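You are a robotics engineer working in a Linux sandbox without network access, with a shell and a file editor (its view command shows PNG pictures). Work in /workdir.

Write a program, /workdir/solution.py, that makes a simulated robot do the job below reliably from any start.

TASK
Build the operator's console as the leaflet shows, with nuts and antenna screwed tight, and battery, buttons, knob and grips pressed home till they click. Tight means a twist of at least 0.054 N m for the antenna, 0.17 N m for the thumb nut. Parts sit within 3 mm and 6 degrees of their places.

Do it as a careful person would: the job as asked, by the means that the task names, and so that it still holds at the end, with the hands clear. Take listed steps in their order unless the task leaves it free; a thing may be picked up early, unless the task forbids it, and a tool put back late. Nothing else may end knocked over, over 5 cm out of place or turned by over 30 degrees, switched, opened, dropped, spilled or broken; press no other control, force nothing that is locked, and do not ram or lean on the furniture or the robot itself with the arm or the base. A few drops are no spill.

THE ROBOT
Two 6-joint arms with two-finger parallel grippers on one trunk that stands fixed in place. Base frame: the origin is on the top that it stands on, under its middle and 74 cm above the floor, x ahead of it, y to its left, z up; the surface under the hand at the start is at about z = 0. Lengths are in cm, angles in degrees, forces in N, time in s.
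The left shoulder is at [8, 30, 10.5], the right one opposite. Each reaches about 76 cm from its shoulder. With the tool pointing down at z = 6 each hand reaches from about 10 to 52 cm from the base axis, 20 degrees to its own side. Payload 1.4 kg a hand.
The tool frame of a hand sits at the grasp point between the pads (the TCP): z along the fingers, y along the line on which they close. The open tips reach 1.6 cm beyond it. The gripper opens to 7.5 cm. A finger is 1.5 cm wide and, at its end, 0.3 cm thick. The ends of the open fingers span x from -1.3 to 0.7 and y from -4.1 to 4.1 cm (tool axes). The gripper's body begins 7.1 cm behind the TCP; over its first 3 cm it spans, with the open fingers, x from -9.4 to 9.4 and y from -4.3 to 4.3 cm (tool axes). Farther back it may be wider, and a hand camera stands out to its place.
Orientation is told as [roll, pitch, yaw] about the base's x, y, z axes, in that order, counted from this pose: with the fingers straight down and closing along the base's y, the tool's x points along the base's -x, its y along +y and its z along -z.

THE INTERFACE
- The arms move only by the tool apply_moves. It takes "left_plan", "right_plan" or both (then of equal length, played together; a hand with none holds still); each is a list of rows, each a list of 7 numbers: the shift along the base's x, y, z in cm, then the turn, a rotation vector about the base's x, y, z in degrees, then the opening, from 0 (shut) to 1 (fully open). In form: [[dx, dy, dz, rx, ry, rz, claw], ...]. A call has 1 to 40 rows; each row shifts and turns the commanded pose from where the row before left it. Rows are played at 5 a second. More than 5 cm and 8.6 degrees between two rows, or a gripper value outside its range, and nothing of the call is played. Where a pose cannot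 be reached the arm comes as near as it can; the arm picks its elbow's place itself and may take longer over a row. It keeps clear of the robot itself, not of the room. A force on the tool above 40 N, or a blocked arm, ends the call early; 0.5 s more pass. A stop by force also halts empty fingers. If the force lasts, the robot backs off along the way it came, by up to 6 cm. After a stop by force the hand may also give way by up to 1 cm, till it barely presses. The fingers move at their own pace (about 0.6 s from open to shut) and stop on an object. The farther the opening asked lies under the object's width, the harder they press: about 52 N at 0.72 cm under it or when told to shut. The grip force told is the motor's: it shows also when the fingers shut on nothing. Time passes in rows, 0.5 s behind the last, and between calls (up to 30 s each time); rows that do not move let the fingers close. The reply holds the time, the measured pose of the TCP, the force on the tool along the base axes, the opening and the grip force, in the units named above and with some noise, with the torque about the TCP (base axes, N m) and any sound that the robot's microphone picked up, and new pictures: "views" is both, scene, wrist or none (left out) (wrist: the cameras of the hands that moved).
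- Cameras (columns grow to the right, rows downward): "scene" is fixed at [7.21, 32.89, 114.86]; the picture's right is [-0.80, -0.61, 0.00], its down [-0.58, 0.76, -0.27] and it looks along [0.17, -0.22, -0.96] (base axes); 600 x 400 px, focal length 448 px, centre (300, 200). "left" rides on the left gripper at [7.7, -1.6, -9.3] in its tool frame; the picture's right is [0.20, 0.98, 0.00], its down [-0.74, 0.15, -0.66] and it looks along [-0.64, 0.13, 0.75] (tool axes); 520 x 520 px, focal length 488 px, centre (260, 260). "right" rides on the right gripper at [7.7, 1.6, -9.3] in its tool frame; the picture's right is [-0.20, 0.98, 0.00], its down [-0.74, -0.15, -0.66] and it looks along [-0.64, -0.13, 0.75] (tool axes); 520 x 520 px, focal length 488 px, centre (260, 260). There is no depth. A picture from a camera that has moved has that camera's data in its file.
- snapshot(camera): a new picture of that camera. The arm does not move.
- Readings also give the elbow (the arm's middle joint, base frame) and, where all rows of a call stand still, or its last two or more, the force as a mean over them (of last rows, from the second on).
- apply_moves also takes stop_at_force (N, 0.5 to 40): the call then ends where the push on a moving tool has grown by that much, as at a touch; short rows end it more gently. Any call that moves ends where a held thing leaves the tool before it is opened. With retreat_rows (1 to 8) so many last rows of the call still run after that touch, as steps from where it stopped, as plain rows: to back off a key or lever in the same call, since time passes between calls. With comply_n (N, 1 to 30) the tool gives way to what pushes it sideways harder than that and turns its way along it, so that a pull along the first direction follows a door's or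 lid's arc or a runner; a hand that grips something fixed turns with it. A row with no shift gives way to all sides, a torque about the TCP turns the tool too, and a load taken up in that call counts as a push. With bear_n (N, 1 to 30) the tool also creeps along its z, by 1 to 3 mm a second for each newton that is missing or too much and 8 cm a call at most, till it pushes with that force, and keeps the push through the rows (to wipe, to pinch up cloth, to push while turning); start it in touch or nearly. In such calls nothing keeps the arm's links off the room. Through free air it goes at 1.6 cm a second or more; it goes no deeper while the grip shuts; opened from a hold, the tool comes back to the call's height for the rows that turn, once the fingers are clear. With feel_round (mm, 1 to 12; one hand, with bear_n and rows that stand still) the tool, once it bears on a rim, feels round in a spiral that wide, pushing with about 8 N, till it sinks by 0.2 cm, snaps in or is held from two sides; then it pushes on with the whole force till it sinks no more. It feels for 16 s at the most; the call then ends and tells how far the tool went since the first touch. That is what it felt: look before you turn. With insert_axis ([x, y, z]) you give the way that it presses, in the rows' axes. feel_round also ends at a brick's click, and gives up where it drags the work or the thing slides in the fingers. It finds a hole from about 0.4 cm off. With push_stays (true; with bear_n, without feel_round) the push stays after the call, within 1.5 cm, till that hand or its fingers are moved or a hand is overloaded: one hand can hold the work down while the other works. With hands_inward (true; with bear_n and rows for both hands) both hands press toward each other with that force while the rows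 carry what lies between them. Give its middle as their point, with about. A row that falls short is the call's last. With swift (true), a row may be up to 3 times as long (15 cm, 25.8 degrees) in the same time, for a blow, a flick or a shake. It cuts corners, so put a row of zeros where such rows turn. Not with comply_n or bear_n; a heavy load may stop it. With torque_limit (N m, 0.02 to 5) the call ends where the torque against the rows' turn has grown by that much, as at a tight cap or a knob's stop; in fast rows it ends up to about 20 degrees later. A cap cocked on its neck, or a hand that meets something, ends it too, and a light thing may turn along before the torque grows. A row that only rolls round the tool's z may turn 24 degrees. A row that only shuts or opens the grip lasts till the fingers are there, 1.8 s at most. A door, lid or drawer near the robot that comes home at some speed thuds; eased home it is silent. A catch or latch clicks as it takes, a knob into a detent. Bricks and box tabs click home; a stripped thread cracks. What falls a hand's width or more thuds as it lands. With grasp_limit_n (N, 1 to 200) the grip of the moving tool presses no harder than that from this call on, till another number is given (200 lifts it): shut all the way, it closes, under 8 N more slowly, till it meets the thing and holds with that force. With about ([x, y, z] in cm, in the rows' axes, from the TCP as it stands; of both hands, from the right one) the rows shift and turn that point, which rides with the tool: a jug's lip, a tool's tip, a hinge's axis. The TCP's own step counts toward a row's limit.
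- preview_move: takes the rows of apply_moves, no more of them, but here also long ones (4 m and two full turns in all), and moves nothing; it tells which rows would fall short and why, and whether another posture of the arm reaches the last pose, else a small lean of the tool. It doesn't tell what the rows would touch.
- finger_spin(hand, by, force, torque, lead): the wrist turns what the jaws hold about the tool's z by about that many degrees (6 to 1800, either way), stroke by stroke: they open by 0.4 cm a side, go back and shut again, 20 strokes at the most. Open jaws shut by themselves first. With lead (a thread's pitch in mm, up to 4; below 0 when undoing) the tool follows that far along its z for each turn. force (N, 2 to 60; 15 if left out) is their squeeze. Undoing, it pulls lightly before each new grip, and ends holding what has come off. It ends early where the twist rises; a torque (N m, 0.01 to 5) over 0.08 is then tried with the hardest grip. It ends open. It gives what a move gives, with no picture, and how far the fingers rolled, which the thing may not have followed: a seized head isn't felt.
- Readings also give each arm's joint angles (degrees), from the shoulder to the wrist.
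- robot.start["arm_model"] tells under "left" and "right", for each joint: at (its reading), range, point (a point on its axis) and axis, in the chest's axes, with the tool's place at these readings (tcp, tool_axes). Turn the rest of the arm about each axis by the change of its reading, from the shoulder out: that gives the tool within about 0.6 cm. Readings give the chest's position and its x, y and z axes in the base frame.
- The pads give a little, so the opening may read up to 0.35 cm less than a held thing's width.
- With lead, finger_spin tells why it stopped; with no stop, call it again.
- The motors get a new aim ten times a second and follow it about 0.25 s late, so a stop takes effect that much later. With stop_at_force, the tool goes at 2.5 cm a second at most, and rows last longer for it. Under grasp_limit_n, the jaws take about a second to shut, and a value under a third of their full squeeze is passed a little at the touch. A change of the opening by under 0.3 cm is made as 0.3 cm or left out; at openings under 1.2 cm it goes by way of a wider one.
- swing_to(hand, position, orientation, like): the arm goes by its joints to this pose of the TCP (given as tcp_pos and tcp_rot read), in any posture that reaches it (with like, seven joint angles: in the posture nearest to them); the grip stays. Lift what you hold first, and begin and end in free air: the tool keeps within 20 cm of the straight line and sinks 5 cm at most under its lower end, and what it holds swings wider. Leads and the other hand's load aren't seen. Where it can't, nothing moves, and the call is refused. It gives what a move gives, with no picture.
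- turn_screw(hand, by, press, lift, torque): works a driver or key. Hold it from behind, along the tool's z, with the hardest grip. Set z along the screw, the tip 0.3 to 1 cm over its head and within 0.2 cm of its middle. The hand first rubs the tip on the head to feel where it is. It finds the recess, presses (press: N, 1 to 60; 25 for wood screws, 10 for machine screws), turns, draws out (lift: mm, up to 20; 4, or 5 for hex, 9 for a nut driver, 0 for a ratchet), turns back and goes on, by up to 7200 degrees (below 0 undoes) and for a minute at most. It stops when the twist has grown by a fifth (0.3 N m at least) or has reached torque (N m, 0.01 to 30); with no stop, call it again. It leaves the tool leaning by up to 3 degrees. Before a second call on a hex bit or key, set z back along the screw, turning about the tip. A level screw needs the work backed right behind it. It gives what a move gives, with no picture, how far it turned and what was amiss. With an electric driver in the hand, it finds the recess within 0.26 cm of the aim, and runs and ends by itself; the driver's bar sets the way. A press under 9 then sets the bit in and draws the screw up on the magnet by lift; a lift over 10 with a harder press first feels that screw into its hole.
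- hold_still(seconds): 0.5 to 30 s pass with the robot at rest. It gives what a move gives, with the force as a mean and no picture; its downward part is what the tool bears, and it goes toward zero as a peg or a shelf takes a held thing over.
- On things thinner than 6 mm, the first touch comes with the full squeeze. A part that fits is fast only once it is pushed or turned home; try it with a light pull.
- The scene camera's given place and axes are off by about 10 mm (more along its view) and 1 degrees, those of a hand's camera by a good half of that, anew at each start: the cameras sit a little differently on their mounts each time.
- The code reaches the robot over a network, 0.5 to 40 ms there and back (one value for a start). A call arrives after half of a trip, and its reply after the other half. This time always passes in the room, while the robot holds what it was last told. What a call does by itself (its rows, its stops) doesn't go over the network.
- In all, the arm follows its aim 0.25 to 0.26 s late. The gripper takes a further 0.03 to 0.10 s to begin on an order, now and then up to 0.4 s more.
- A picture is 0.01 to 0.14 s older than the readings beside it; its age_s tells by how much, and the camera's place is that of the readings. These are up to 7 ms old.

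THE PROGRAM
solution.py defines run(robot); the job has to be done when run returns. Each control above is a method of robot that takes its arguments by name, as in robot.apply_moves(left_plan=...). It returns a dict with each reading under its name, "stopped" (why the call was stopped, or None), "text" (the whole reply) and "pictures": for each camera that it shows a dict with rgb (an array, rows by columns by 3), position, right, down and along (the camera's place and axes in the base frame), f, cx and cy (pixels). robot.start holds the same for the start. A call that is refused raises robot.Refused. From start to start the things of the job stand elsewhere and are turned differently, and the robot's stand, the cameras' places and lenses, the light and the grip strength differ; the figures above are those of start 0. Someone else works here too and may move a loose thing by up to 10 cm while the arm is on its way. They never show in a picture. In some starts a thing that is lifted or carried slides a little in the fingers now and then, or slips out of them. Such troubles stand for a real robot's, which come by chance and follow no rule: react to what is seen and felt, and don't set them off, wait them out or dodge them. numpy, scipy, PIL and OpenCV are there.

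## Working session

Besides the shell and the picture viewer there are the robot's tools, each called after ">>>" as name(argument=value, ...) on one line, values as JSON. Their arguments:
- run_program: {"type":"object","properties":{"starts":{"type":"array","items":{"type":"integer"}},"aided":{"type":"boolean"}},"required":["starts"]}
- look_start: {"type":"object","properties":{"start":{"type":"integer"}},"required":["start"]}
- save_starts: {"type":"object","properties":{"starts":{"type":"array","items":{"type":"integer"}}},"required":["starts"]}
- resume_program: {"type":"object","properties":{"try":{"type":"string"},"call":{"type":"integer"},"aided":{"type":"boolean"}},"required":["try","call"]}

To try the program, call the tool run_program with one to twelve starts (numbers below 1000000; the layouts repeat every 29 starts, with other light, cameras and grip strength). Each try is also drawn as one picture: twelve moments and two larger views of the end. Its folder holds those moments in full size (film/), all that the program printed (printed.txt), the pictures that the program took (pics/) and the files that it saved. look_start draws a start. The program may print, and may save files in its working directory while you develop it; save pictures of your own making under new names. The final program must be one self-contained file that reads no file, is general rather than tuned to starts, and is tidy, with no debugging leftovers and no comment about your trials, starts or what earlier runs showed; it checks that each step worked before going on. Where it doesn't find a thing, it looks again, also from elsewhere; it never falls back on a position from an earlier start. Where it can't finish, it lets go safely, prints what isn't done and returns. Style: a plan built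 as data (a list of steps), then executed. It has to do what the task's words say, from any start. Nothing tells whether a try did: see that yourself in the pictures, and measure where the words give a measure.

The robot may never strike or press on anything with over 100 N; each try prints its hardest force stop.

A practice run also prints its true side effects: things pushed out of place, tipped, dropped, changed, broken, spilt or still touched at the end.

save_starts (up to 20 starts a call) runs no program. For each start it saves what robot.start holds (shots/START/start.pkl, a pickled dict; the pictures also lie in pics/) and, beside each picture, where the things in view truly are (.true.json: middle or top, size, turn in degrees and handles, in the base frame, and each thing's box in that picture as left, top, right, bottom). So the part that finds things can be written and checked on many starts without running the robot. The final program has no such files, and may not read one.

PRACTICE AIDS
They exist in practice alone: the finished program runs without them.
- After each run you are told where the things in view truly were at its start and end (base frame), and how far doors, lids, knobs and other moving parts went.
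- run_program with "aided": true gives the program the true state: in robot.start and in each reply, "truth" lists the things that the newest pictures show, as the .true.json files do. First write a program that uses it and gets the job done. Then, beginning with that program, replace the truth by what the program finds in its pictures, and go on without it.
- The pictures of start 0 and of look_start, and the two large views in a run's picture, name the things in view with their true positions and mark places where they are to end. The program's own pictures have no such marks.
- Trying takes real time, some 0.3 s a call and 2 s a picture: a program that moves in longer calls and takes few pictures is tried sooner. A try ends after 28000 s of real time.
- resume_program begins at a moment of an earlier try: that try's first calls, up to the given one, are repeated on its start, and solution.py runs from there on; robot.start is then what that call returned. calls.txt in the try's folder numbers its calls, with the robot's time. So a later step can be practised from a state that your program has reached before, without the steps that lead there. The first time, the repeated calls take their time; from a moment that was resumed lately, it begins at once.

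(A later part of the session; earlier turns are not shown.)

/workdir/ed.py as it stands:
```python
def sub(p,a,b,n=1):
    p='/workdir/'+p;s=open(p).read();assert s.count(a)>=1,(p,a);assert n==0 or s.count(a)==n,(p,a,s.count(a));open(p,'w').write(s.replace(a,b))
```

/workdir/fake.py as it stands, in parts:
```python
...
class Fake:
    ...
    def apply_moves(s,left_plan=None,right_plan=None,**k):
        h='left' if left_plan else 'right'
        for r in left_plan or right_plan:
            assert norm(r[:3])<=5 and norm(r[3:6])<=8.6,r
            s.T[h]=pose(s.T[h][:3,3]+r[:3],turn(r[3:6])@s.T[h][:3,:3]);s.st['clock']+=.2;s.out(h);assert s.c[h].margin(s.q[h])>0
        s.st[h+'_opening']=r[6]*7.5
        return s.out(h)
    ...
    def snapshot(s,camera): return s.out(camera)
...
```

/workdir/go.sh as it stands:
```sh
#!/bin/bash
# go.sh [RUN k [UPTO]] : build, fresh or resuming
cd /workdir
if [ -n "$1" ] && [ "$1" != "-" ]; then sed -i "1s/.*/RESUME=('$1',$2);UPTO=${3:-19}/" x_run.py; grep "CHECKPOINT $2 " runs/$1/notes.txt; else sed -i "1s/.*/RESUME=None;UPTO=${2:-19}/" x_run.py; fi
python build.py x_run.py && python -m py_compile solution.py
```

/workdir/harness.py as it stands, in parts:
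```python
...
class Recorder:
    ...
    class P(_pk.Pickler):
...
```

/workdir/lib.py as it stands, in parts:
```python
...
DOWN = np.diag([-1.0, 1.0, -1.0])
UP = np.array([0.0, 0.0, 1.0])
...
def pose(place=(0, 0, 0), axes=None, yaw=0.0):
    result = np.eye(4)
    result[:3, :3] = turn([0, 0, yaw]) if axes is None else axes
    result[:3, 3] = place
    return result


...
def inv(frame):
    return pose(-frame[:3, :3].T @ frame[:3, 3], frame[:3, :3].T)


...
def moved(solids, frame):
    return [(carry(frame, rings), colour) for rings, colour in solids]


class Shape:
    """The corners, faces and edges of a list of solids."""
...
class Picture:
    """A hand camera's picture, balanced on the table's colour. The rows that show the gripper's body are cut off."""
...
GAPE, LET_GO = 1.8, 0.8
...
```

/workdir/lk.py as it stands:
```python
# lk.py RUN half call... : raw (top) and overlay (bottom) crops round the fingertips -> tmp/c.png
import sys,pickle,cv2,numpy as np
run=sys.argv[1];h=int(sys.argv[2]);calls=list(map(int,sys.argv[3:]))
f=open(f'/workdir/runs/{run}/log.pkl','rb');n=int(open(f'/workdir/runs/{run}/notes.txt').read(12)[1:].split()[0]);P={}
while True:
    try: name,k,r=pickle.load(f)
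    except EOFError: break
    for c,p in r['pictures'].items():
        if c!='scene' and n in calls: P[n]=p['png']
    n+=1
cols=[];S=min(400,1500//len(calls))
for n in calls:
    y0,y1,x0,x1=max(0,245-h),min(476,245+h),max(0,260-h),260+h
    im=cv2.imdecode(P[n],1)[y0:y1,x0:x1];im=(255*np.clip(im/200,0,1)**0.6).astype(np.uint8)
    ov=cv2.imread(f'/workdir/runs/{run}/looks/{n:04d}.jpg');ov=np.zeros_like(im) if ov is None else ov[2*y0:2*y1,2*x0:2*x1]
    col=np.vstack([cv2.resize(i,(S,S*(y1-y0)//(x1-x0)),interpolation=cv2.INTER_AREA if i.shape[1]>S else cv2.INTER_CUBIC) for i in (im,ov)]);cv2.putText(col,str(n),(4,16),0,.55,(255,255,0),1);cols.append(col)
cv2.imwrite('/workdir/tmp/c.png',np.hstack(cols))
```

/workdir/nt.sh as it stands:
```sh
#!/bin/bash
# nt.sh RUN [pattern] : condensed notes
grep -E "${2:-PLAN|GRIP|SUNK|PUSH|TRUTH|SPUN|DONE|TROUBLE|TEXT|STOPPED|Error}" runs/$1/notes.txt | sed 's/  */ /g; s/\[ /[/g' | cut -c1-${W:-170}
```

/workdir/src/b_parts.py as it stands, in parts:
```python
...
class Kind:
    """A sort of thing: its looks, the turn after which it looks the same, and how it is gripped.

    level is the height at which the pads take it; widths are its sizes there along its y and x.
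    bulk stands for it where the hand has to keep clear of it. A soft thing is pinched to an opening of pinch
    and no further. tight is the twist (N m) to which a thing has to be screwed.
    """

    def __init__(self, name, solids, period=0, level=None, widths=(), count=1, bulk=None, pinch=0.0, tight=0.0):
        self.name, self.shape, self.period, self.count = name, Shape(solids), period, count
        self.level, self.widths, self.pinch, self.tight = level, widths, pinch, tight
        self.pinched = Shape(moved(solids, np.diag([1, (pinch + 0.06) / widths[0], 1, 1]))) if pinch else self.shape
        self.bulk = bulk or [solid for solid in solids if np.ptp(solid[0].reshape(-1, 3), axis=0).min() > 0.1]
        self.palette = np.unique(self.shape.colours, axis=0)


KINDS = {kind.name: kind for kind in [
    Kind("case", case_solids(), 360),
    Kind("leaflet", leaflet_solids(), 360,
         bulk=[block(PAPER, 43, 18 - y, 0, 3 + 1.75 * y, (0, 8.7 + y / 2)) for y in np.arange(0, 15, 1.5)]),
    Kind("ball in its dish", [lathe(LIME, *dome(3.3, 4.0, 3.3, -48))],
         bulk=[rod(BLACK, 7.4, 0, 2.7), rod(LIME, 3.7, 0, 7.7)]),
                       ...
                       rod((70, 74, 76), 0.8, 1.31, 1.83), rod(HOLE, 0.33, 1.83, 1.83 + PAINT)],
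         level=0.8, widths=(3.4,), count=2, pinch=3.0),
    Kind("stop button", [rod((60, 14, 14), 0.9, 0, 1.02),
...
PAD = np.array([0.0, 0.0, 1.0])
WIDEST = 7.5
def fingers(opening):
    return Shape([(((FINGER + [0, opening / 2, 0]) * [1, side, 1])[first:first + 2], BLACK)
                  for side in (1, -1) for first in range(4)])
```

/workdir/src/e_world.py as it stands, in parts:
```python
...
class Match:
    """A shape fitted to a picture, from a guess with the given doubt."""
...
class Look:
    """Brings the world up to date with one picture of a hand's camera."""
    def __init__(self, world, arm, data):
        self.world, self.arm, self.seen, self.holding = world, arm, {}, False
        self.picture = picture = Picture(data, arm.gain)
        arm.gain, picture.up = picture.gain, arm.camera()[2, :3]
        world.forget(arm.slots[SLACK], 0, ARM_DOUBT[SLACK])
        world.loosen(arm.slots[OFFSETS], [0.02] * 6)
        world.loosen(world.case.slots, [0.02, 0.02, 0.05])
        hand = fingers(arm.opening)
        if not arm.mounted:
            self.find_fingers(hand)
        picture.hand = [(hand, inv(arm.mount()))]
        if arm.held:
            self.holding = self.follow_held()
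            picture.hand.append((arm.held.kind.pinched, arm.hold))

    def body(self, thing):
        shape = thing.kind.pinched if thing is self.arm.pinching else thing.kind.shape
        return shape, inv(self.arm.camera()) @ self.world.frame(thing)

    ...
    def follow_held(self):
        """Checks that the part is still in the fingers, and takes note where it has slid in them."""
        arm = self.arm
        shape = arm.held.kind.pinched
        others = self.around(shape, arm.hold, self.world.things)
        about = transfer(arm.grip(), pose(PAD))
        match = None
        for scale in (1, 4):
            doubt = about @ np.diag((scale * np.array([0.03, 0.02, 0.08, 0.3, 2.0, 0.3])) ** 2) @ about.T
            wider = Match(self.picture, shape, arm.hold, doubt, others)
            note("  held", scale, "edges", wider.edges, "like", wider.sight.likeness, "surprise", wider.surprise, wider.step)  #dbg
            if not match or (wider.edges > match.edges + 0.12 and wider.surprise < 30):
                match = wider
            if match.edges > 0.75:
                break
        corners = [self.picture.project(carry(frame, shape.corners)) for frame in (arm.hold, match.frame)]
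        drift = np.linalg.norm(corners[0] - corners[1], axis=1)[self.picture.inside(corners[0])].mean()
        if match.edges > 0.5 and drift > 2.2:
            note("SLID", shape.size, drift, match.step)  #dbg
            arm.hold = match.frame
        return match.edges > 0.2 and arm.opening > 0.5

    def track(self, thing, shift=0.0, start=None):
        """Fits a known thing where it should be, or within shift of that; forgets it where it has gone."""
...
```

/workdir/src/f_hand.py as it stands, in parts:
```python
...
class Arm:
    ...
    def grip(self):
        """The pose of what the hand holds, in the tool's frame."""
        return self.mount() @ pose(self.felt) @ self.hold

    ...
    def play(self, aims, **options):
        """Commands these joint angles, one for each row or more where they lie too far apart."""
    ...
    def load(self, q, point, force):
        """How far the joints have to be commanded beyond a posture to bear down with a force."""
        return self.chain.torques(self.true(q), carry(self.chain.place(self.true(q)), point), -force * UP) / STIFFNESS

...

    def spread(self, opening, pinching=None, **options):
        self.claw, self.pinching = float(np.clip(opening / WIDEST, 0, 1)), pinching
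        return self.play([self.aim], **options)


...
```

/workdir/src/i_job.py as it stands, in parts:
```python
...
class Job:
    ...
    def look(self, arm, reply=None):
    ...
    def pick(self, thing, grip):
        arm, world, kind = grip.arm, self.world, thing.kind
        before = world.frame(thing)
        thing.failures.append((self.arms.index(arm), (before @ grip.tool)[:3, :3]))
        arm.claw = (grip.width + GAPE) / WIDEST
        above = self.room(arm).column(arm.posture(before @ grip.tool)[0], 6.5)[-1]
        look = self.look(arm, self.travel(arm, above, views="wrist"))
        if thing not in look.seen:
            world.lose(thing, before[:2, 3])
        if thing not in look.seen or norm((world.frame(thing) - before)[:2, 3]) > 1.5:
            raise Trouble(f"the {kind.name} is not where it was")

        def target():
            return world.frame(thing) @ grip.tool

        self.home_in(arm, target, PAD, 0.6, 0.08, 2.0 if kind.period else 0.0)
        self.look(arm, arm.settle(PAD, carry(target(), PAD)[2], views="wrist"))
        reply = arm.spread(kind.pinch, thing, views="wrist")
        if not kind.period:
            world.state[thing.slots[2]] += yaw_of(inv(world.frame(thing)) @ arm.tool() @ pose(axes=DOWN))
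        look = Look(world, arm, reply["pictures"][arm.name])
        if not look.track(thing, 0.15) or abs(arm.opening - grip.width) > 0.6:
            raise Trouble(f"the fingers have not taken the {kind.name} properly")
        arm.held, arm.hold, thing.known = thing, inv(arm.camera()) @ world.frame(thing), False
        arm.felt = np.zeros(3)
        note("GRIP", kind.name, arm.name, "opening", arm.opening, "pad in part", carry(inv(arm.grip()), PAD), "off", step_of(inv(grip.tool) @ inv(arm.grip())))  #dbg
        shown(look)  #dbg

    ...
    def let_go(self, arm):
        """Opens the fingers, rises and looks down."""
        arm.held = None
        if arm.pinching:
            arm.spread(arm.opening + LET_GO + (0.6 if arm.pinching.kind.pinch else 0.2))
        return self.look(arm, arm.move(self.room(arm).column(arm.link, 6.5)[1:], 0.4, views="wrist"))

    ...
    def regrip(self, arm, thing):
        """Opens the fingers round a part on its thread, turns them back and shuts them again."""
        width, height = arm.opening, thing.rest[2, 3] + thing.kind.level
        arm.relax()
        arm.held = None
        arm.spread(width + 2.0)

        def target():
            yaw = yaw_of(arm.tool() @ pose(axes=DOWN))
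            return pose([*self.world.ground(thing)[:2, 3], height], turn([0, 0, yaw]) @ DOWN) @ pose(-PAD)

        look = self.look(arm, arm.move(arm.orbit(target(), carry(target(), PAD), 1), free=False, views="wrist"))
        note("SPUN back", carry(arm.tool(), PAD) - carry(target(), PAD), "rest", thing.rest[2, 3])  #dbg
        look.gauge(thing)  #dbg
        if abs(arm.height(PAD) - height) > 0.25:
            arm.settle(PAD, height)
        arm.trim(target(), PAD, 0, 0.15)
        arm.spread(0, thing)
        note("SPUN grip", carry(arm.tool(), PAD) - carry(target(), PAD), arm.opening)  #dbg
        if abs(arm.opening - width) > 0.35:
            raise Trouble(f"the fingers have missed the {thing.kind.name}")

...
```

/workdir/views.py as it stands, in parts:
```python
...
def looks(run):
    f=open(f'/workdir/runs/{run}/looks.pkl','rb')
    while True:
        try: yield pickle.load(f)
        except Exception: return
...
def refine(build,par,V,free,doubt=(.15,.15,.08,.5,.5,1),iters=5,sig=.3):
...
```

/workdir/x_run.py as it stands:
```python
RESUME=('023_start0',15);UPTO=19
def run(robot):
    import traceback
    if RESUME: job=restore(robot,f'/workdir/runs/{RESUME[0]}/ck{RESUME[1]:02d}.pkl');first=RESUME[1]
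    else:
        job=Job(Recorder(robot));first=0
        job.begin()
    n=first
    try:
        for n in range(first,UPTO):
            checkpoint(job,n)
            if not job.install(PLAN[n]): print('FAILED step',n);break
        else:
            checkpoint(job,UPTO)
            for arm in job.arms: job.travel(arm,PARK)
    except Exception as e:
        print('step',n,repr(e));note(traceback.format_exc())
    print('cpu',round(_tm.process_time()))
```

```bash
cd /workdir; W=200 ./nt.sh 025_start0 'CHECKPOINT|PLAN|GRIP|SUNK|PUSH|TRUTH|GAUGE|SLID|DONE|TROUBLE|TEXT|held|home' | head -60
```

```text
[851 0s] CHECKPOINT 15 call 851
[853 0s] PLAN dust boot 7.28 left [29.79 39.99] lean [-0. -0.] None
[854 1354s] home 20.01 over 6.34 tilt 17.17
[856 1356s] home 2.70 over 0.68 tilt 0.50
[859 1359s] home 1.17 over 0.63 tilt 0.79
[864 1365s] home 1.67 over 0.59 tilt 0.62
[866 1367s] home 0.68 over 0.62 tilt 1.27
[868 1370s] TEXT apply_moves ['stopped in row 1 (left hand): the held thing left the tool; the commanded pose is now the measured one']
[869 1371s] TROUBLE stopped in row 1 (left hand): the held thing left the tool; the commanded pose is now the measured one
[873 1374s] PLAN dust boot 7.27 left [29.79 40. ] lean [-0. -0.] None
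[874 1380s] home 19.37 over 6.55 tilt 16.90
[876 1382s] home 0.51 over 0.72 tilt 0.47
[878 1384s] GRIP dust boot left opening 3.00 pad in part [0.05 0.01 0.73] off [-0.02 0.04 0.07 0.1 -0.17 -44.62]
[879 1386s] TEXT apply_moves ['stopped in row 1 (left hand): the held thing left the tool; the commanded pose is now the measured one']
[880 1386s] TROUBLE stopped in row 1 (left hand): the held thing left the tool; the commanded pose is now the measured one
[881 1392s] held 1 edges 0.44 like 0.62 surprise 1.16 [-0.04 0. 0.07 0.16 -0.7 0.04]
[881 1392s] held 4 edges 0.44 like 0.61 surprise 1.42 [-0.12 -0.01 0.17 0.61 -0.46 -0.02]
[889 1400s] PLAN dust boot 7.34 left [35.13 44.03] lean [-0. -0.] None
[890 1406s] home 17.78 over 6.41 tilt 13.51
[892 1408s] home 0.97 over 0.63 tilt 0.23
[894 1411s] TEXT apply_moves ['stopped in row 1 (left hand): the held thing left the tool; the commanded pose is now the measured one']
[895 1412s] TROUBLE stopped in row 1 (left hand): the held thing left the tool; the commanded pose is now the measured one
[899 1414s] PLAN dust boot 7.31 left [35.15 44.02] lean [-0. -0.] None
[900 1420s] home 17.40 over 6.57 tilt 12.67
[902 1422s] home 2.70 over 0.58 tilt 0.10
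[906 1427s] home 0.32 over 0.45 tilt 0.63
[908 1430s] GRIP dust boot left opening 3.00 pad in part [-0. 0. 0.79] off [0.01 -0.01 0.01 -0.52 -0.45 -15.43]
[909 1430s] TEXT apply_moves ['stopped in row 1 (left hand): the held thing left the tool; the commanded pose is now the measured one']
[910 1431s] TROUBLE stopped in row 1 (left hand): the held thing left the tool; the commanded pose is now the measured one
[911 1436s] held 1 edges 0.78 like 0.58 surprise 0.24 [0.01 0.01 -0.02 0.2 -0.18 -0.02]
[914 1440s] TEXT apply_moves ['stopped in row 3 (left hand): the held thing left the tool; the commanded pose is now the measured one']
[916 1443s] held 1 edges 0.78 like 0.55 surprise 0.40 [0.02 0.01 -0.01 0.21 -0.58 -0.02]
[919 1446s] TEXT apply_moves ['stopped in row 2 (left hand): the held thing left the tool; the commanded pose is now the measured one']
[921 1449s] held 1 edges 0.78 like 0.56 surprise 0.27 [0.03 0.01 -0.02 -0.05 -0.39 -0.05]
[929 1457s] PLAN dust boot 7.34 left [33.1 47.9] lean [-0. -0.] None
[930 1459s] home 18.98 over 6.43 tilt 13.20
[932 1461s] home 2.54 over 0.82 tilt 0.10
[935 1464s] home 1.27 over 0.74 tilt 0.40
[940 1470s] home 1.40 over 0.69 tilt 0.33
[942 1472s] home 0.33 over 0.73 tilt 0.75
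[944 1474s] TEXT apply_moves ['stopped in row 1 (left hand): the held thing left the tool; the commanded pose is now the measured one']
[945 1475s] TROUBLE stopped in row 1 (left hand): the held thing left the tool; the commanded pose is now the measured one
[949 1478s] PLAN dust boot 7.35 left [33.24 47.97] lean [-0. -0.] None
[950 1484s] home 16.21 over 6.42 tilt 13.18
[952 1486s] home 0.65 over 0.53 tilt 0.10
[954 1488s] GRIP dust boot left opening 3.02 pad in part [0.05 0. 0.69] off [0.05 -0.02 0.11 0.26 0.22 164.68]
[955 1492s] held 1 edges 0.69 like 0.69 surprise 0.22 [-0.02 -0.01 0.01 0.11 -0.33 -0.05]
[955 1492s] held 4 edges 0.70 like 0.69 surprise 0.16 [-0.02 -0. 0.01 0.22 -0.19 -0.38]
[955 1492s] home 2.31 over 1.77 tilt 4.51
[957 1493s] held 1 edges 0.65 like 0.70 surprise 0.17 [-0.01 -0.01 0.01 0.08 -0.32 -0.08]
[957 1493s] held 4 edges 0.66 like 0.70 surprise 0.16 [-0.02 -0.01 0.01 0.03 -0.22 -0.46]
[957 1493s] home 2.02 over 0.55 tilt 0.04
[960 1497s] held 1 edges 0.66 like 0.70 surprise 0.18 [-0.02 -0.01 0.02 0.06 -0.28 -0.07]
[960 1497s] held 4 edges 0.66 like 0.70 surprise 0.18 [-0.02 -0.01 0.02 0.15 -0.24 -0.46]
[960 1497s] home 0.55 over 0.44 tilt 0.83
[962 1500s] held 1 edges 0.48 like 0.71 surprise 21.76 [-0.02 0.01 0.38 -0.51 2.23 -0.11]
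[962 1500s] held 4 edges 0.53 like 0.70 surprise 3.16 [0.04 0.01 0.36 -1.01 1.09 -1.26]
[962 1500s] SUNK dust boot [0, 0.55, 0] below entry 0.43 [-0.03 0.61 3.07 0.82 -0.25 -0.17]
[962 1500s] TRUTH dust boot [27.3 16.5 8.8] 95.00 tilt 2 foot [7.8, 9.9]
[963 1501s] home 5.81 over 0.75 tilt 0.90
```

```bash
cd /workdir; W=200 ./nt.sh 025_start0 'CHECKPOINT|PLAN|GRIP|SUNK|PUSH|TRUTH|GAUGE|SLID|DONE|TROUBLE|TEXT|held|home' | tail -n +61; python lk.py 025_start0 110 955 960 962 965 967 2>/dev/null; python - <<'E'
import pickle
f=open('/workdir/runs/025_start0/log.pkl','rb');n=851
while True:
    try:nm,k,r=pickle.load(f)
    except EOFError:break
    if 'left_opening' in r and r['left_opening']<3.3: print(n,r['left_opening'],r['left_gripper_force'],'S' if r['stopped'] else '',end=' | ')
    n+=1
E
```

```text
[964 1501s] held 1 edges 0.56 like 0.70 surprise 28.74 [0.02 0.01 0.4 -1.13 0.96 -0.15]
[964 1501s] held 4 edges 0.64 like 0.69 surprise 5.68 [0.03 -0.02 0.42 -2.3 -0.01 -0.92]
[964 1501s] SLID 4.92 10.76 [0.02 0.01 0.4 -1.13 0.96 -0.15]
[964 1501s] home 6.70 over 1.10 tilt 1.31
[968 1506s] held 1 edges 0.63 like 0.70 surprise 2.73 [0.01 -0.01 0.02 -0.63 -0.87 -0.16]
[968 1506s] held 4 edges 0.68 like 0.70 surprise 1.68 [0.01 -0.03 0.02 -1.33 -0.91 -0.72]
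[968 1506s] home 0.54 over 0.58 tilt 0.71
[970 1509s] TEXT apply_moves ['stopped in row 2 (left hand): the held thing left the tool; the commanded pose is now the measured one']
[971 1510s] TROUBLE stopped in row 2 (left hand): the held thing left the tool; the commanded pose is now the measured one
851 3.02 0.1  | 868 2.9 4.4 S | 869 2.9 4.1  | 878 3.0 0.2  | 879 3.02 0.8 S | 880 3.0 1.4  | 881 3.0 1.4  | 882 3.0 1.2  | 883 3.02 1.4  | 884 3.0 1.2  | 894 3.04 1.5 S | 895 3.07 1.5  | 908 3.0 2.2  | 909 3.0 2.3 S | 910 3.0 2.4  | 911 3.0 2.7  | 912 3.0 3.0  | 913 3.02 3.1  | 914 3.0 2.9 S | 915 3.02 3.0  | 916 3.0 2.6  | 917 3.0 2.5  | 918 3.02 2.8  | 919 3.02 2.7 S | 920 3.0 2.3  | 921 3.0 2.7  | 922 3.0 2.6  | 923 3.0 2.7  | 924 3.02 2.9  | 944 2.88 3.8 S | 945 2.88 4.0  | 954 3.02 2.7  | 955 3.02 2.7  | 956 3.02 2.8  | 958 3.02 2.4  | 959 3.02 2.1  | 961 3.02 3.0  | 962 3.02 2.5  | 963 3.02 2.5  | 965 3.02 3.1  | 966 3.02 3.2  | 967 3.02 2.5  | 969 3.02 2.0  | 970 3.0 1.6 S | 971 3.0 1.6  | 
```

View /workdir/tmp/c.png

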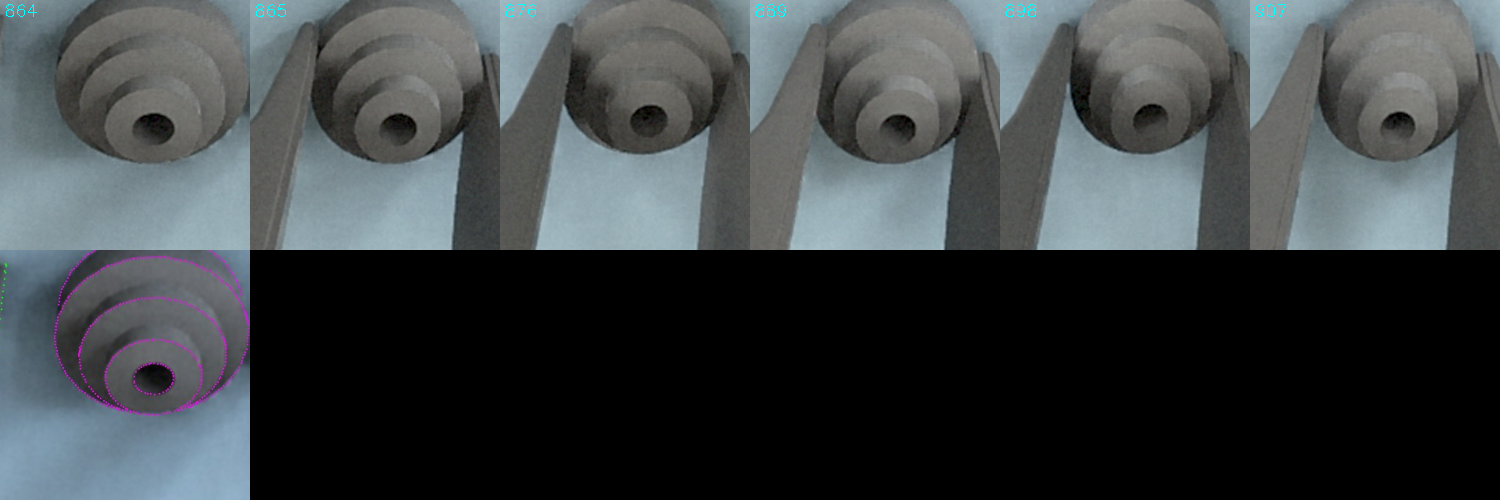

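```bash
cd /workdir; sed -i 's/count=2, pinch=3.0/count=2, pinch=2.6/' src/b_parts.py; ./go.sh 023_start0 15 19
```

```text
[851 1351s] CHECKPOINT 15 call 851
```

>>> resume_program(try="023_start0", call=851, aided=true)

```text
start 0: the program ran to its end; ended at 1429 s after 64 calls; force stops 0; side effects: none; picture: runs/026_start0/film.png
truly, at the start (base frame, cm): circuit board middle [48.1, -9.4, 2.1], turned -73.0 degrees; face panel middle [47.7, 41.0, 1.0], turned -90.0 degrees; radio module middle [17.2, -5.1, 2.3], turned 30.0 degrees; joystick module middle [48.4, 11.2, 3.6], turned 26.0 degrees; dust boot middle [30.9, 40.1, 1.0], turned 146.0 degrees; joystick module middle [26.7, -15.0, 3.6], turned -139.0 degrees; dust boot middle [24.0, -35.3, 1.0], turned -17.0 degrees; battery middle [45.8, 3.3, 1.2], turned 7.0 degrees; antenna middle [39.6, -35.9, 3.1], turned -120.0 degrees; ball grip middle [31.5, 55.7, 1.4], turned -33.0 degrees; thumb nut middle [13.8, 39.5, 0.8], turned -20.0 degrees; ball grip middle [18.8, -29.1, 1.4], turned -98.0 degrees; thumb nut middle [15.3, 4.2, 0.8], turned -105.0 degrees; green button middle [45.6, -41.1, 0.7], turned -24.0 degrees; yellow button middle [15.1, 34.9, 0.7], turned -12.0 degrees; blue button middle [53.6, 8.9, 0.7], turned 172.0 degrees
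truly, at the end (base frame, cm): face panel middle [31.7, 8.0, 5.0], turned -90.0 degrees; joystick module middle [27.7, 16.0, 4.3], turned 0.0 degrees; dust boot middle [30.9, 40.2, 1.0], turned 148.0 degrees; joystick module middle [27.7, 0.0, 4.3], turned 90.0 degrees; dust boot middle [24.0, -35.3, 1.0], turned -17.0 degrees; antenna middle [36.1, 0.2, 7.6], turned -48.0 degrees; ball grip middle [31.5, 55.7, 1.4], turned -33.0 degrees; thumb nut middle [32.3, -2.8, 5.1], turned 41.0 degrees; ball grip middle [18.8, -29.1, 1.4], turned -98.0 degrees; thumb nut middle [32.4, 18.8, 5.1], turned -14.0 degrees; green button middle [27.5, 12.1, 5.3], turned 80.0 degrees; yellow button middle [27.5, 9.4, 5.3], turned -19.0 degrees; blue button middle [27.5, 6.7, 5.3], turned -47.0 degrees; white button middle [27.4, 4.0, 5.3], turned 45.0 degrees; dial knob middle [36.3, 10.8, 5.4], turned -132.0 degrees; stop button middle [36.1, 5.4, 5.8], turned 56.0 degrees
FAILED step 15
cpu 9
```

```bash
cd /workdir; W=200 ./nt.sh 026_start0 'CHECKPOINT|PLAN|GRIP|SUNK|PUSH|TRUTH|GAUGE|SLID|DONE|TROUBLE|TEXT|held|boot 0.15' | head -30;  python - <<'E'
import pickle
f=open('/workdir/runs/026_start0/log.pkl','rb');n=851
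while True:
    try:nm,k,r=pickle.load(f)
    except EOFError:break
    if 'left_opening' in r and r['left_opening']<3.3: print(n,r['left_opening'],r['left_gripper_force'],'S' if r['stopped'] else '',end=' | ')
    n+=1
E
```

```text
[851 0s] CHECKPOINT 15 call 851
[853 0s] PLAN dust boot 7.28 left [29.79 39.99] lean [-0. -0.] None
[863 1365s] track dust boot 0.15 edges 0.50 like 0.65 surprise 3.14 share 0.99 bare 0.05 [-0.02 -0.17 0.13] False
[863 1365s] TROUBLE the fingers have not taken the dust boot properly
[867 1367s] PLAN dust boot 7.29 left [29.79 40. ] lean [-0. -0.] None
[872 1378s] track dust boot 0.15 edges 0.47 like 0.62 surprise 3.13 share 0.96 bare 0.05 [-0.09 0.1 0.13] False
[872 1378s] TROUBLE the fingers have not taken the dust boot properly
[876 1380s] PLAN dust boot 7.28 left [29.79 40. ] lean [-0. -0.] None
[883 1391s] track dust boot 0.15 edges 0.38 like 0.66 surprise 10.16 share 0.99 bare 0.05 [-0.18 0.01 0.27] False
[883 1391s] TROUBLE the fingers have not taken the dust boot properly
[887 1394s] PLAN dust boot 7.30 left [29.79 40. ] lean [-0. -0.] None
[894 1405s] track dust boot 0.15 edges 0.56 like 0.58 surprise 1.82 share 1.00 bare 0.04 [-0.12 -0.07 0.1 ] True
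[894 1405s] TROUBLE the fingers have not taken the dust boot properly
[898 1407s] PLAN dust boot 7.30 left [29.69 39.95] lean [-0. -0.] None
[903 1416s] track dust boot 0.15 edges 0.47 like 0.70 surprise 8.15 share 1.00 bare 0.05 [-0.15 -0.09 0.24] False
[903 1416s] TROUBLE the fingers have not taken the dust boot properly
[907 1418s] PLAN dust boot 7.30 left [29.75 39.97] lean [-0. -0.] None
[912 1426s] TEXT apply_moves ['stopped in row 1 (left hand): the held thing left the tool; the commanded pose is now the measured one']
[913 1427s] TROUBLE stopped in row 1 (left hand): the held thing left the tool; the commanded pose is now the measured one
851 3.02 0.1  | 863 2.73 6.2  | 872 2.58 6.4  | 883 2.69 4.3  | 894 2.71 7.1  | 903 2.73 5.9  | 912 2.58 0.0 S | 913 2.71 6.8  | 
```

```bash
cd /workdir; python lk.py 026_start0 110 863 872 883 894 903 2>/dev/null
```

```text
(no output)
```

View /workdir/tmp/c.png

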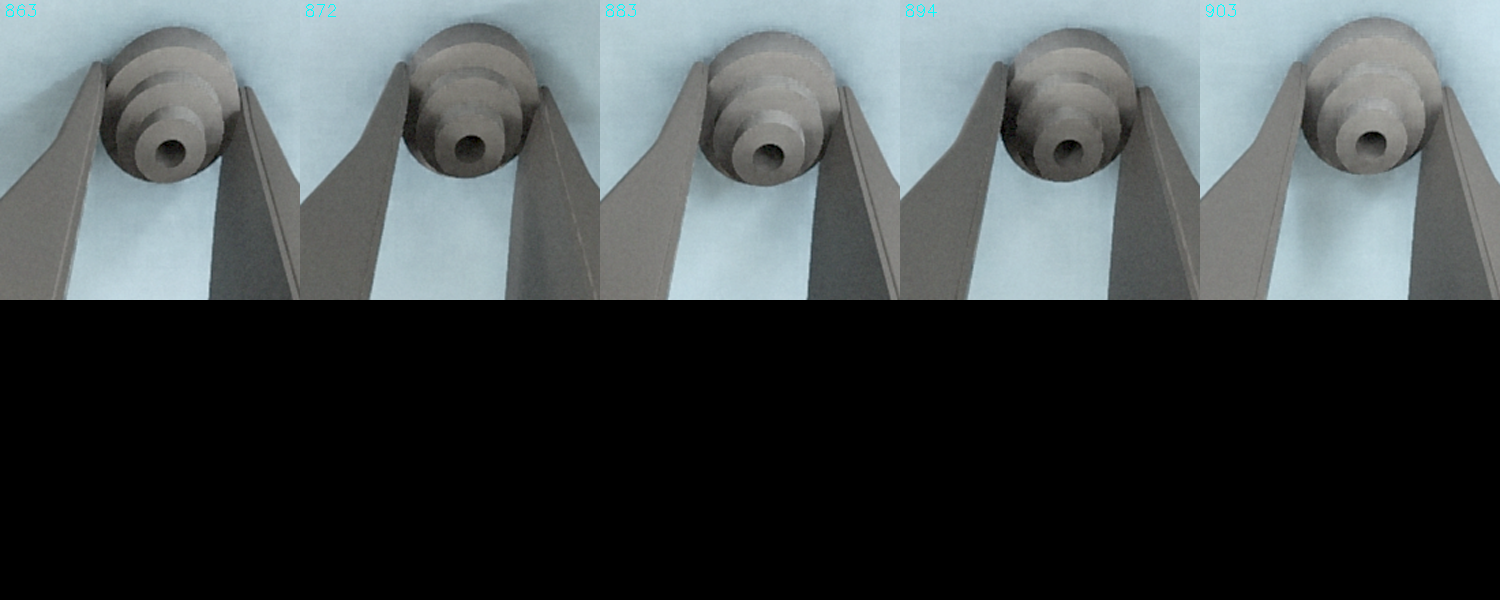

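```bash
cd /workdir; cat > solution.py <<'E'
import cv2,numpy as np,pickle
def run(robot):
    out=[]
    def go(claw,n=1,dz=0,**k):
        r=robot.apply_moves(left_plan=[[0,0,dz,0,0,0,claw/7.5]]*n,**k);return r
    def s(r): return f"{r['left_opening']}/{r['left_gripper_force']}"+('S' if r['stopped'] else '')
    for pre,claw,lim in ((3.4,0,3),(3.4,0,4),(3.4,0,2),(3.4,0,6),(0,0,200),(0,3.1,200)):
        if pre: go(pre)
        L=[s(go(claw,grasp_limit_n=lim))]
        r=go(claw,3,views='wrist');L.append(s(r));out.append(r)
        for dz in (1,-1): 
            r=go(claw,3,dz,views='wrist');L.append(s(r))
        out.append(r)
        print(pre,claw,lim,*L)
        go(4.8,grasp_limit_n=200)
    pickle.dump(out,open('out.pkl','wb'))
    ims=[r['pictures']['left']['rgb'][130:300,180:350] for r in out]
    cv2.imwrite('boot.png',cv2.resize((255*(np.vstack([np.hstack(ims[::2]),np.hstack(ims[1::2])])[:,:,::-1]/200).clip(0,1)**.6).astype(np.uint8),None,fx=1.4,fy=1.4))
E
```

```text
(no output)
```

>>> resume_program(try="023_start0", call=864)

```text
start 0: the program ran to its end; ended at 1403 s after 34 calls; force stops 0; side effects: none; picture: runs/027_start0/film.png
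truly, at the start (base frame, cm): circuit board middle [48.1, -9.4, 2.1], turned -73.0 degrees; face panel middle [47.7, 41.0, 1.0], turned -90.0 degrees; radio module middle [17.2, -5.1, 2.3], turned 30.0 degrees; joystick module middle [48.4, 11.2, 3.6], turned 26.0 degrees; dust boot middle [30.9, 40.1, 1.0], turned 146.0 degrees; joystick module middle [26.7, -15.0, 3.6], turned -139.0 degrees; dust boot middle [24.0, -35.3, 1.0], turned -17.0 degrees; battery middle [45.8, 3.3, 1.2], turned 7.0 degrees; antenna middle [39.6, -35.9, 3.1], turned -120.0 degrees; ball grip middle [31.5, 55.7, 1.4], turned -33.0 degrees; thumb nut middle [13.8, 39.5, 0.8], turned -20.0 degrees; ball grip middle [18.8, -29.1, 1.4], turned -98.0 degrees; thumb nut middle [15.3, 4.2, 0.8], turned -105.0 degrees; green button middle [45.6, -41.1, 0.7], turned -24.0 degrees; yellow button middle [15.1, 34.9, 0.7], turned -12.0 degrees; blue button middle [53.6, 8.9, 0.7], turned 172.0 degrees
truly, at the end (base frame, cm): face panel middle [31.7, 8.0, 5.0], turned -90.0 degrees; joystick module middle [27.7, 16.0, 4.3], turned 0.0 degrees; dust boot middle [31.2, 40.4, 1.0], turned 131.0 degrees; joystick module middle [27.7, 0.0, 4.3], turned 90.0 degrees; dust boot middle [24.0, -35.3, 1.0], turned -17.0 degrees; antenna middle [36.1, 0.2, 7.6], turned -48.0 degrees; ball grip middle [31.5, 55.7, 1.4], turned -33.0 degrees; thumb nut middle [32.3, -2.8, 5.1], turned 41.0 degrees; ball grip middle [18.8, -29.1, 1.4], turned -98.0 degrees; thumb nut middle [32.4, 18.8, 5.1], turned -14.0 degrees; green button middle [27.5, 12.1, 5.3], turned 80.0 degrees; yellow button middle [27.5, 9.4, 5.3], turned -19.0 degrees; blue button middle [27.5, 6.7, 5.3], turned -47.0 degrees; white button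 middle [27.4, 4.0, 5.3], turned 45.0 degrees; dial knob middle [36.3, 10.8, 5.4], turned -132.0 degrees; stop button middle [36.1, 5.4, 5.8], turned 56.0 degrees
3.4 0 3 2.83/4.5 2.83/4.4 2.83/4.6 2.83/4.7
3.4 0 4 2.96/11.6 2.79/5.8 2.79/5.3 2.79/5.6
3.4 0 2 3.13/1.4 3.13/1.8 3.13/1.6 3.13/1.9
3.4 0 6 2.81/7.1 2.77/5.6 2.77/5.4 2.77/5.4
0 0 200 1.99/48.9 1.99/49.4 1.99/49.0 1.99/49.8
0 3.1 200 3.11/1.0 3.11/1.2 3.11/0.5 3.11/0.5
```

View /workdir/runs/027_start0/boot.png

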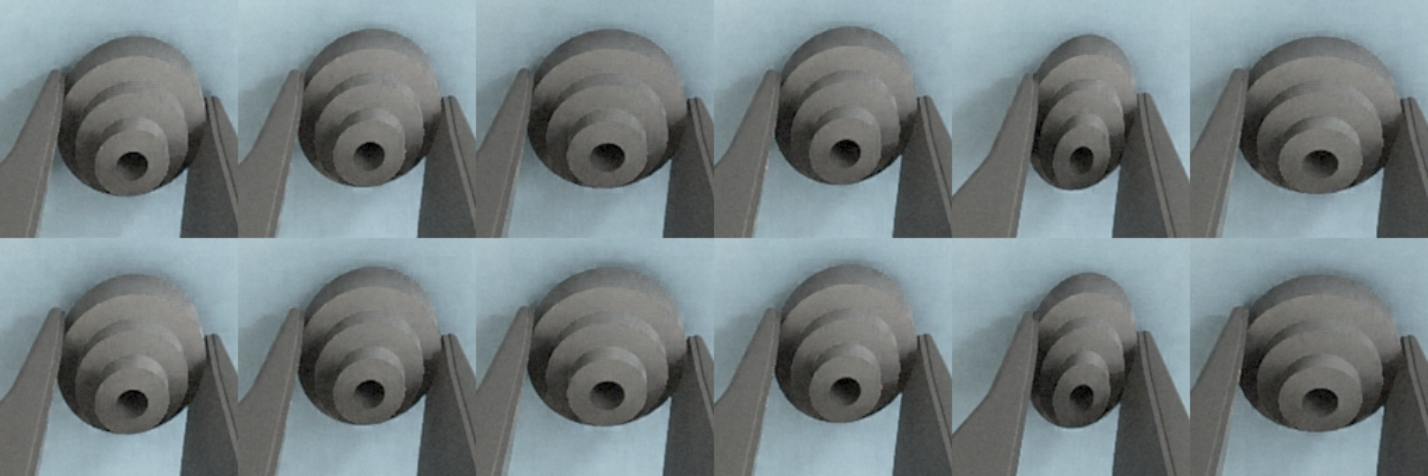

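```bash
cd /workdir; cat > t37.py <<'E'
from views import *
out=pickle.load(open('runs/027_start0/out.pkl','rb'))
d=[d for d in looks('023_start0') if d['call']==864][0]
sol=KINDS['dust boot'].shape.solids
for r in out[::2]:
    p=r['pictures']['left'];P=Picture(p,d['gain']);P.up=d['camera'][2,:3];o=r['left_opening'];P.hand=[(fingers(o),inv(d['mount']))]
    g=inv(d['mount'])@pose(PAD)@inv(pose(UP*.8,DOWN))
    def b(q): return moved(sol,np.diag([q['x'],q['y'],1,1]))
    m=Match(P,Shape(b(dict(x=1,y=(o+.15)/3.4))),g,np.diag(np.square([.3,.1,.2,1,1,1])),[])
    q,_=refine(b,dict(x=1,y=(o+.15)/3.4),[(P,m.frame,())],['x','y'],doubt=(.1,.1,.1,1,1,1));print(o,q['y']*3.4/q['x']-o)
E
NOTES=/dev/null python t37.py
```

```text
score [0.79 0.79 0.79 0.79] 1 x=1.012±0.01, y=0.866±0.01
2.83 0.07817983937144923
score [0.8 0.8 0.8 0.8] 1 x=1.013±0.01, y=0.852±0.01
2.79 0.06943819789243477
score [0.8 0.8 0.8 0.8] 1 x=1.016±0.01, y=0.949±0.01
3.13 0.044323940848916
score [0.78 0.78 0.78 0.78] 1 x=1.012±0.01, y=0.846±0.01
2.77 0.07509207971044862
score [0.81 0.81 0.81 0.81] 1 x=0.980±0.01, y=0.651±0.01
1.99 0.26819358790182757
score [0.78 0.78 0.78 0.78] 1 x=0.988±0.01, y=0.974±0.01
3.11 0.24384005951898402
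```

```bash
cd /workdir; python - <<'E'
from ed import sub
sub('src/b_parts.py','''A soft thing is pinched to an opening of pinch
    and no further. tight is the twist (N m) to which a thing has to be screwed.''','''A soft thing gives in the grip and is held gently.
    tight is the twist (N m) to which a thing has to be screwed.''')
sub('src/b_parts.py','pinch=0.0, tight=0.0):','soft=False, tight=0.0):')
sub('src/b_parts.py','''        self.level, self.widths, self.pinch, self.tight = level, widths, pinch, tight
        self.pinched = Shape(moved(solids, np.diag([1, (pinch + 0.06) / widths[0], 1, 1]))) if pinch else self.shape
''','''        self.level, self.widths, self.soft, self.tight = level, widths, soft, tight
''')
sub('src/b_parts.py','''        self.palette = np.unique(self.shape.colours, axis=0)
''','''        self.palette = np.unique(self.shape.colours, axis=0)

    def pinched(self, opening):
        """Its shape between the fingers."""
        share = np.clip((opening + 0.1) / self.widths[0], 0.5, 1)
        return Shape(moved(self.shape.solids, np.diag([1, share, 1, 1]))) if self.soft else self.shape
''')
sub('src/b_parts.py','count=2, pinch=2.6)','count=2, soft=True)')
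sub('src/f_hand.py','''    def spread(self, opening, pinching=None, **options):
        self.claw, self.pinching = float(np.clip(opening / WIDEST, 0, 1)), pinching
        return self.play([self.aim], **options)
''','''    def spread(self, opening):
        self.claw, self.pinching = float(np.clip(opening / WIDEST, 0, 1)), None
        return self.play([self.aim], grasp_limit_n=200)

    def pinch(self, thing):
        self.claw, self.pinching = 0.0, thing
        self.play([self.aim], grasp_limit_n=3 if thing.kind.soft else 200)
        if thing.kind.soft:
            self.play([self.aim] * 3)
''')
sub('src/e_world.py','arm.held.kind.pinched, arm.hold','arm.held.kind.pinched(arm.opening), arm.hold')
sub('src/e_world.py','thing.kind.pinched if','thing.kind.pinched(self.arm.opening) if')
sub('src/e_world.py','shape = arm.held.kind.pinched\n','shape = arm.held.kind.pinched(arm.opening)\n')
sub('src/i_job.py','''        reply = arm.spread(kind.pinch, thing, views="wrist")
''','''        arm.pinch(thing)
''')
sub('src/i_job.py','''        look = Look(world, arm, reply["pictures"][arm.name])
        if not look.track(thing, 0.15) or abs(arm.opening - grip.width) > 0.6:''','''        look = Look(world, arm, self.robot.snapshot(camera=arm.name)["pictures"][arm.name])
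        if not look.track(thing, 0.15) or abs(arm.opening - grip.width) > (1.1 if kind.soft else 0.6):''')
sub('src/i_job.py','''arm.opening + LET_GO + (0.6 if arm.pinching.kind.pinch else 0.2)''','''LET_GO + (arm.pinching.kind.widths[0] if arm.pinching.kind.soft else arm.opening + 0.2)''')
sub('src/i_job.py','        arm.spread(0, thing)\n','        arm.pinch(thing)\n')
E
./go.sh 023_start0 15 19
```

```text
[851 1351s] CHECKPOINT 15 call 851
```

>>> resume_program(try="023_start0", call=851, aided=true)

```text
start 0: the program ran to its end; ended at 1591 s after 171 calls; force stops 0; side effects: none; picture: runs/028_start0/film.png
truly, at the start (base frame, cm): circuit board middle [48.1, -9.4, 2.1], turned -73.0 degrees; face panel middle [47.7, 41.0, 1.0], turned -90.0 degrees; radio module middle [17.2, -5.1, 2.3], turned 30.0 degrees; joystick module middle [48.4, 11.2, 3.6], turned 26.0 degrees; dust boot middle [30.9, 40.1, 1.0], turned 146.0 degrees; joystick module middle [26.7, -15.0, 3.6], turned -139.0 degrees; dust boot middle [24.0, -35.3, 1.0], turned -17.0 degrees; battery middle [45.8, 3.3, 1.2], turned 7.0 degrees; antenna middle [39.6, -35.9, 3.1], turned -120.0 degrees; ball grip middle [31.5, 55.7, 1.4], turned -33.0 degrees; thumb nut middle [13.8, 39.5, 0.8], turned -20.0 degrees; ball grip middle [18.8, -29.1, 1.4], turned -98.0 degrees; thumb nut middle [15.3, 4.2, 0.8], turned -105.0 degrees; green button middle [45.6, -41.1, 0.7], turned -24.0 degrees; yellow button middle [15.1, 34.9, 0.7], turned -12.0 degrees; blue button middle [53.6, 8.9, 0.7], turned 172.0 degrees
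truly, at the end (base frame, cm): face panel middle [31.7, 8.0, 5.0], turned -90.0 degrees; dust boot middle [27.7, 16.0, 5.4], turned 65.0 degrees; dust boot middle [27.7, 0.1, 5.4], turned -177.0 degrees; antenna middle [36.1, 0.2, 7.6], turned -48.0 degrees; ball grip middle [27.7, 16.0, 8.4], turned 17.0 degrees; thumb nut middle [32.3, -2.8, 5.1], turned 41.0 degrees; ball grip middle [27.7, 0.1, 8.4], turned 143.0 degrees; thumb nut middle [32.4, 18.8, 5.1], turned -14.0 degrees; green button middle [27.5, 12.1, 5.3], turned 80.0 degrees; yellow button middle [27.5, 9.4, 5.3], turned -19.0 degrees; blue button middle [27.5, 6.7, 5.3], turned -47.0 degrees; white button middle [27.4, 4.0, 5.3], turned 45.0 degrees; dial knob middle [36.3, 10.8, 5.4], turned -132.0 degrees; stop button middle [36.1, 5.4, 5.8], turned 56.0 degrees; console case middle [31.7, 8.0, 2.7], turned -90.0 degrees; tennis ball middle [48.9, -28.1, 3.7], turned 94.0 degrees
cpu 23
```

```bash
cd /workdir; W=200 ./nt.sh 028_start0 'CHECKPOINT|PLAN|GRIP|SUNK|PUSH|TRUTH|GAUGE|SLID|DONE|TROUBLE|TEXT' | head -70
```

```text
[851 0s] CHECKPOINT 15 call 851
[853 0s] PLAN dust boot 7.28 left [29.79 39.99] lean [-0. -0.] None
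[865 1367s] GRIP dust boot left opening 2.75 pad in part [0.06 0.01 0.61] off [0.03 -0.06 0.19 -0.57 -0.03 119.89]
[872 1377s] SUNK dust boot [0, 0.55, 0] below entry 0.12 [0.01 0.5 3.38 -0.13 -0.58 -1.07]
[872 1377s] TRUTH dust boot [27.4 16.5 8.8] 67.00 tilt 4 foot [7.7, 9.9]
[874 1378s] SLID 4.79 3.30 [0.1 -0.01 -0.03 -3.63 -0.24 -0.86]
[883 1391s] SUNK dust boot [0, 0, 0] below entry 1.16 [-0.11 0.08 2.31 2.36 2.09 0.6 ]
[883 1391s] TRUTH dust boot [27.6 16. 7.6] 69.00 tilt 3 foot [6.6, 8.7]
[885 1394s] PUSH lay [0.03 -0.03 0.3 1.35 2.23 30.54] [1.8, -0.7, 13.2]
[885 1394s] TRUTH dust boot [27.7 16. 5.7] 68.00 tilt 2 foot [4.7, 6.8]
[888 1398s] GAUGE dust boot edges 0.88 like 0.92 surprise 0.36 share 0.92 [-0. -0.01 0.15 0.25 -0.65 0.01]
[888 1398s] TRUTH dust boot [27.8 16. 5.4] 66.00 tilt 0 foot [4.4, 6.3]
[888 1398s] DONE dust boot
[888 1398s] CHECKPOINT 16 call 888
[889 1398s] PLAN dust boot 7.75 right [23.37 -35.63] lean [-0. -0.] None
[897 1409s] GRIP dust boot right opening 3.15 pad in part [0.32 -0. 0.75] off [-0.28 0.16 0.05 0.05 0.04 -30.13]
[898 1412s] TEXT apply_moves ['stopped in row 7 (right hand): the held thing left the tool; the commanded pose is now the measured one']
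[899 1412s] TROUBLE stopped in row 7 (right hand): the held thing left the tool; the commanded pose is now the measured one
[903 1419s] PLAN dust boot 7.74 right [25.25 -34.8 ] lean [-0. -0.] None
[912 1433s] GRIP dust boot right opening 2.79 pad in part [0. -0.01 0.74] off [-0.01 -0. 0.06 0.35 0.59 -0.61]
[918 1444s] SUNK dust boot [0, 0.55, 0] below entry 0.21 [0.01 0.4 3.29 0.49 0.06 0.61]
[918 1444s] TRUTH dust boot [27.8 16. 5.4] 66.00 tilt 0 foot [4.4, 6.3]
[918 1444s] TRUTH dust boot [27.6 -0.4 8.8] 180.00 tilt 2 foot [7.8, 9.8]
[920 1446s] SLID 4.81 2.51 [-0.06 0.02 0.19 -0.84 -0.69 0.01]
[926 1454s] SUNK dust boot [0, 0, 0] below entry 1.34 [0.04 0.01 2.35 0.52 -1.81 0.54]
[926 1454s] TRUTH dust boot [27.8 16. 5.4] 66.00 tilt 0 foot [4.4, 6.3]
[926 1454s] TRUTH dust boot [27.5 0.1 7.5] -178.00 tilt 3 foot [6.5, 8.6]
[928 1458s] PUSH lay [-0.06 0.04 0.21 -1.4 -1.34 -109.41] [-0.8, -0.1, 7.9]
[928 1458s] TRUTH dust boot [27.8 16. 5.4] 66.00 tilt 0 foot [4.4, 6.3]
[928 1458s] TRUTH dust boot [27.6 0.1 5.5] -177.00 tilt 2 foot [4.5, 6.5]
[931 1461s] GAUGE dust boot edges 0.84 like 0.78 surprise 0.83 share 0.91 [0.04 -0.03 0.13 0.04 -0.88 -0.03]
[931 1461s] TRUTH dust boot [27.8 16.1 5.4] 66.00 tilt 0 foot [4.4, 6.3]
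[931 1461s] TRUTH dust boot [27.7 0.1 5.4] -177.00 tilt 0 foot [4.4, 6.3]
[931 1461s] DONE dust boot
[931 1461s] CHECKPOINT 17 call 931
[932 1461s] PLAN ball grip 2.35 left [30.18 55.83] lean [-0. -0.] None
[953 1491s] GRIP ball grip left opening 2.52 pad in part [0.06 0.01 1.34] off [-0. 0.05 0.06 0.15 -1.24 -59.8 ]
[973 1519s] SUNK ball grip [0, 0.55, 0] below entry -0.13 [0.07 0.51 1.53 0.77 -0.51 1.45]
[973 1519s] TRUTH ball grip [27.6 16.6 9.3] 17.00 tilt 1 foot [7.9, 10.6]
[983 1532s] SUNK ball grip [0, 0, 0] below entry 0.78 [0.04 -0.03 0.62 0.82 1.66 1.38]
[983 1532s] TRUTH ball grip [27.8 16. 8.5] 17.00 tilt 2 foot [7.1, 9.9]
[984 1533s] PUSH 8 [-0. 0.04 0.52 0.73 1.93 21.38] [0.5, -0.2, 10.9]
[984 1533s] TRUTH ball grip [27.8 16. 8.4] 17.00 tilt 2 foot [7.0, 9.8]
[985 1535s] TEXT apply_moves ['heard: snap']
[985 1535s] PUSH 14 [0.03 0.08 0.4 0.92 1.96 21.38] [-0.4, -0.3, 16.9]
[985 1535s] TRUTH ball grip [27.8 16. 8.3] 17.00 tilt 2 foot [6.9, 9.8]
[988 1538s] GAUGE ball grip edges 0.96 like 0.80 surprise 14.30 share 1.00 [-0.16 -0.07 1.14 0.95 -1.71 -0.16]
[988 1538s] TRUTH ball grip [27.7 16. 8.4] 17.00 tilt 0 foot [7.0, 9.7]
[988 1538s] DONE ball grip
[988 1538s] CHECKPOINT 18 call 988
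[989 1538s] PLAN ball grip 2.97 right [18.03 -29.46] lean [-0. -0.] None
[1001 1553s] GRIP ball grip right opening 2.46 pad in part [0.18 -0.01 1.35] off [-0.05 0.16 0.05 -0.36 -0.84 -75.4 ]
[1006 1566s] SUNK ball grip [0, 0.55, 0] below entry -0.02 [-0.02 0.42 1.42 -0.18 0.01 0.18]
[1006 1566s] TRUTH ball grip [27.7 16. 8.4] 17.00 tilt 0 foot [7.0, 9.7]
[1006 1566s] TRUTH ball grip [27.6 -0.4 9.2] 143.00 tilt 0 foot [7.9, 10.6]
[1015 1578s] SUNK ball grip [0, 0, 0] below entry 0.76 [0.03 -0.01 0.64 0.01 -0.45 0.17]
[1015 1578s] TRUTH ball grip [27.7 16. 8.4] 17.00 tilt 0 foot [7.0, 9.7]
[1015 1578s] TRUTH ball grip [27.7 0. 8.5] 143.00 tilt 0 foot [7.1, 9.8]
[1016 1579s] PUSH 8 [-0.09 -0.11 0.54 -0.54 -0.53 -109.75] [0.2, 0.7, 13.2]
[1016 1579s] TRUTH ball grip [27.7 16. 8.4] 17.00 tilt 0 foot [7.0, 9.7]
[1016 1579s] TRUTH ball grip [27.7 0. 8.4] 143.00 tilt 0 foot [7.1, 9.8]
[1017 1580s] TEXT apply_moves ['heard: snap']
[1017 1580s] PUSH 14 [-0.05 -0.16 0.32 -0.52 -0.81 -109.75] [-0.2, -0.2, 17.2]
[1017 1580s] TRUTH ball grip [27.7 16. 8.4] 17.00 tilt 0 foot [7.0, 9.7]
[1017 1580s] TRUTH ball grip [27.7 0.1 8.3] 143.00 tilt 0 foot [7.0, 9.7]
[1020 1584s] GAUGE ball grip edges 0.83 like 0.76 surprise 16.34 share 1.00 [-0.2 0.06 1.12 -0.04 -3.43 0.25]
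[1020 1584s] TRUTH ball grip [27.7 16. 8.4] 17.00 tilt 0 foot [7.0, 9.7]
[1020 1584s] TRUTH ball grip [27.7 0.1 8.4] 143.00 tilt 0 foot [7.0, 9.7]
[1020 1584s] DONE ball grip
[1020 1584s] CHECKPOINT 19 call 1020
```

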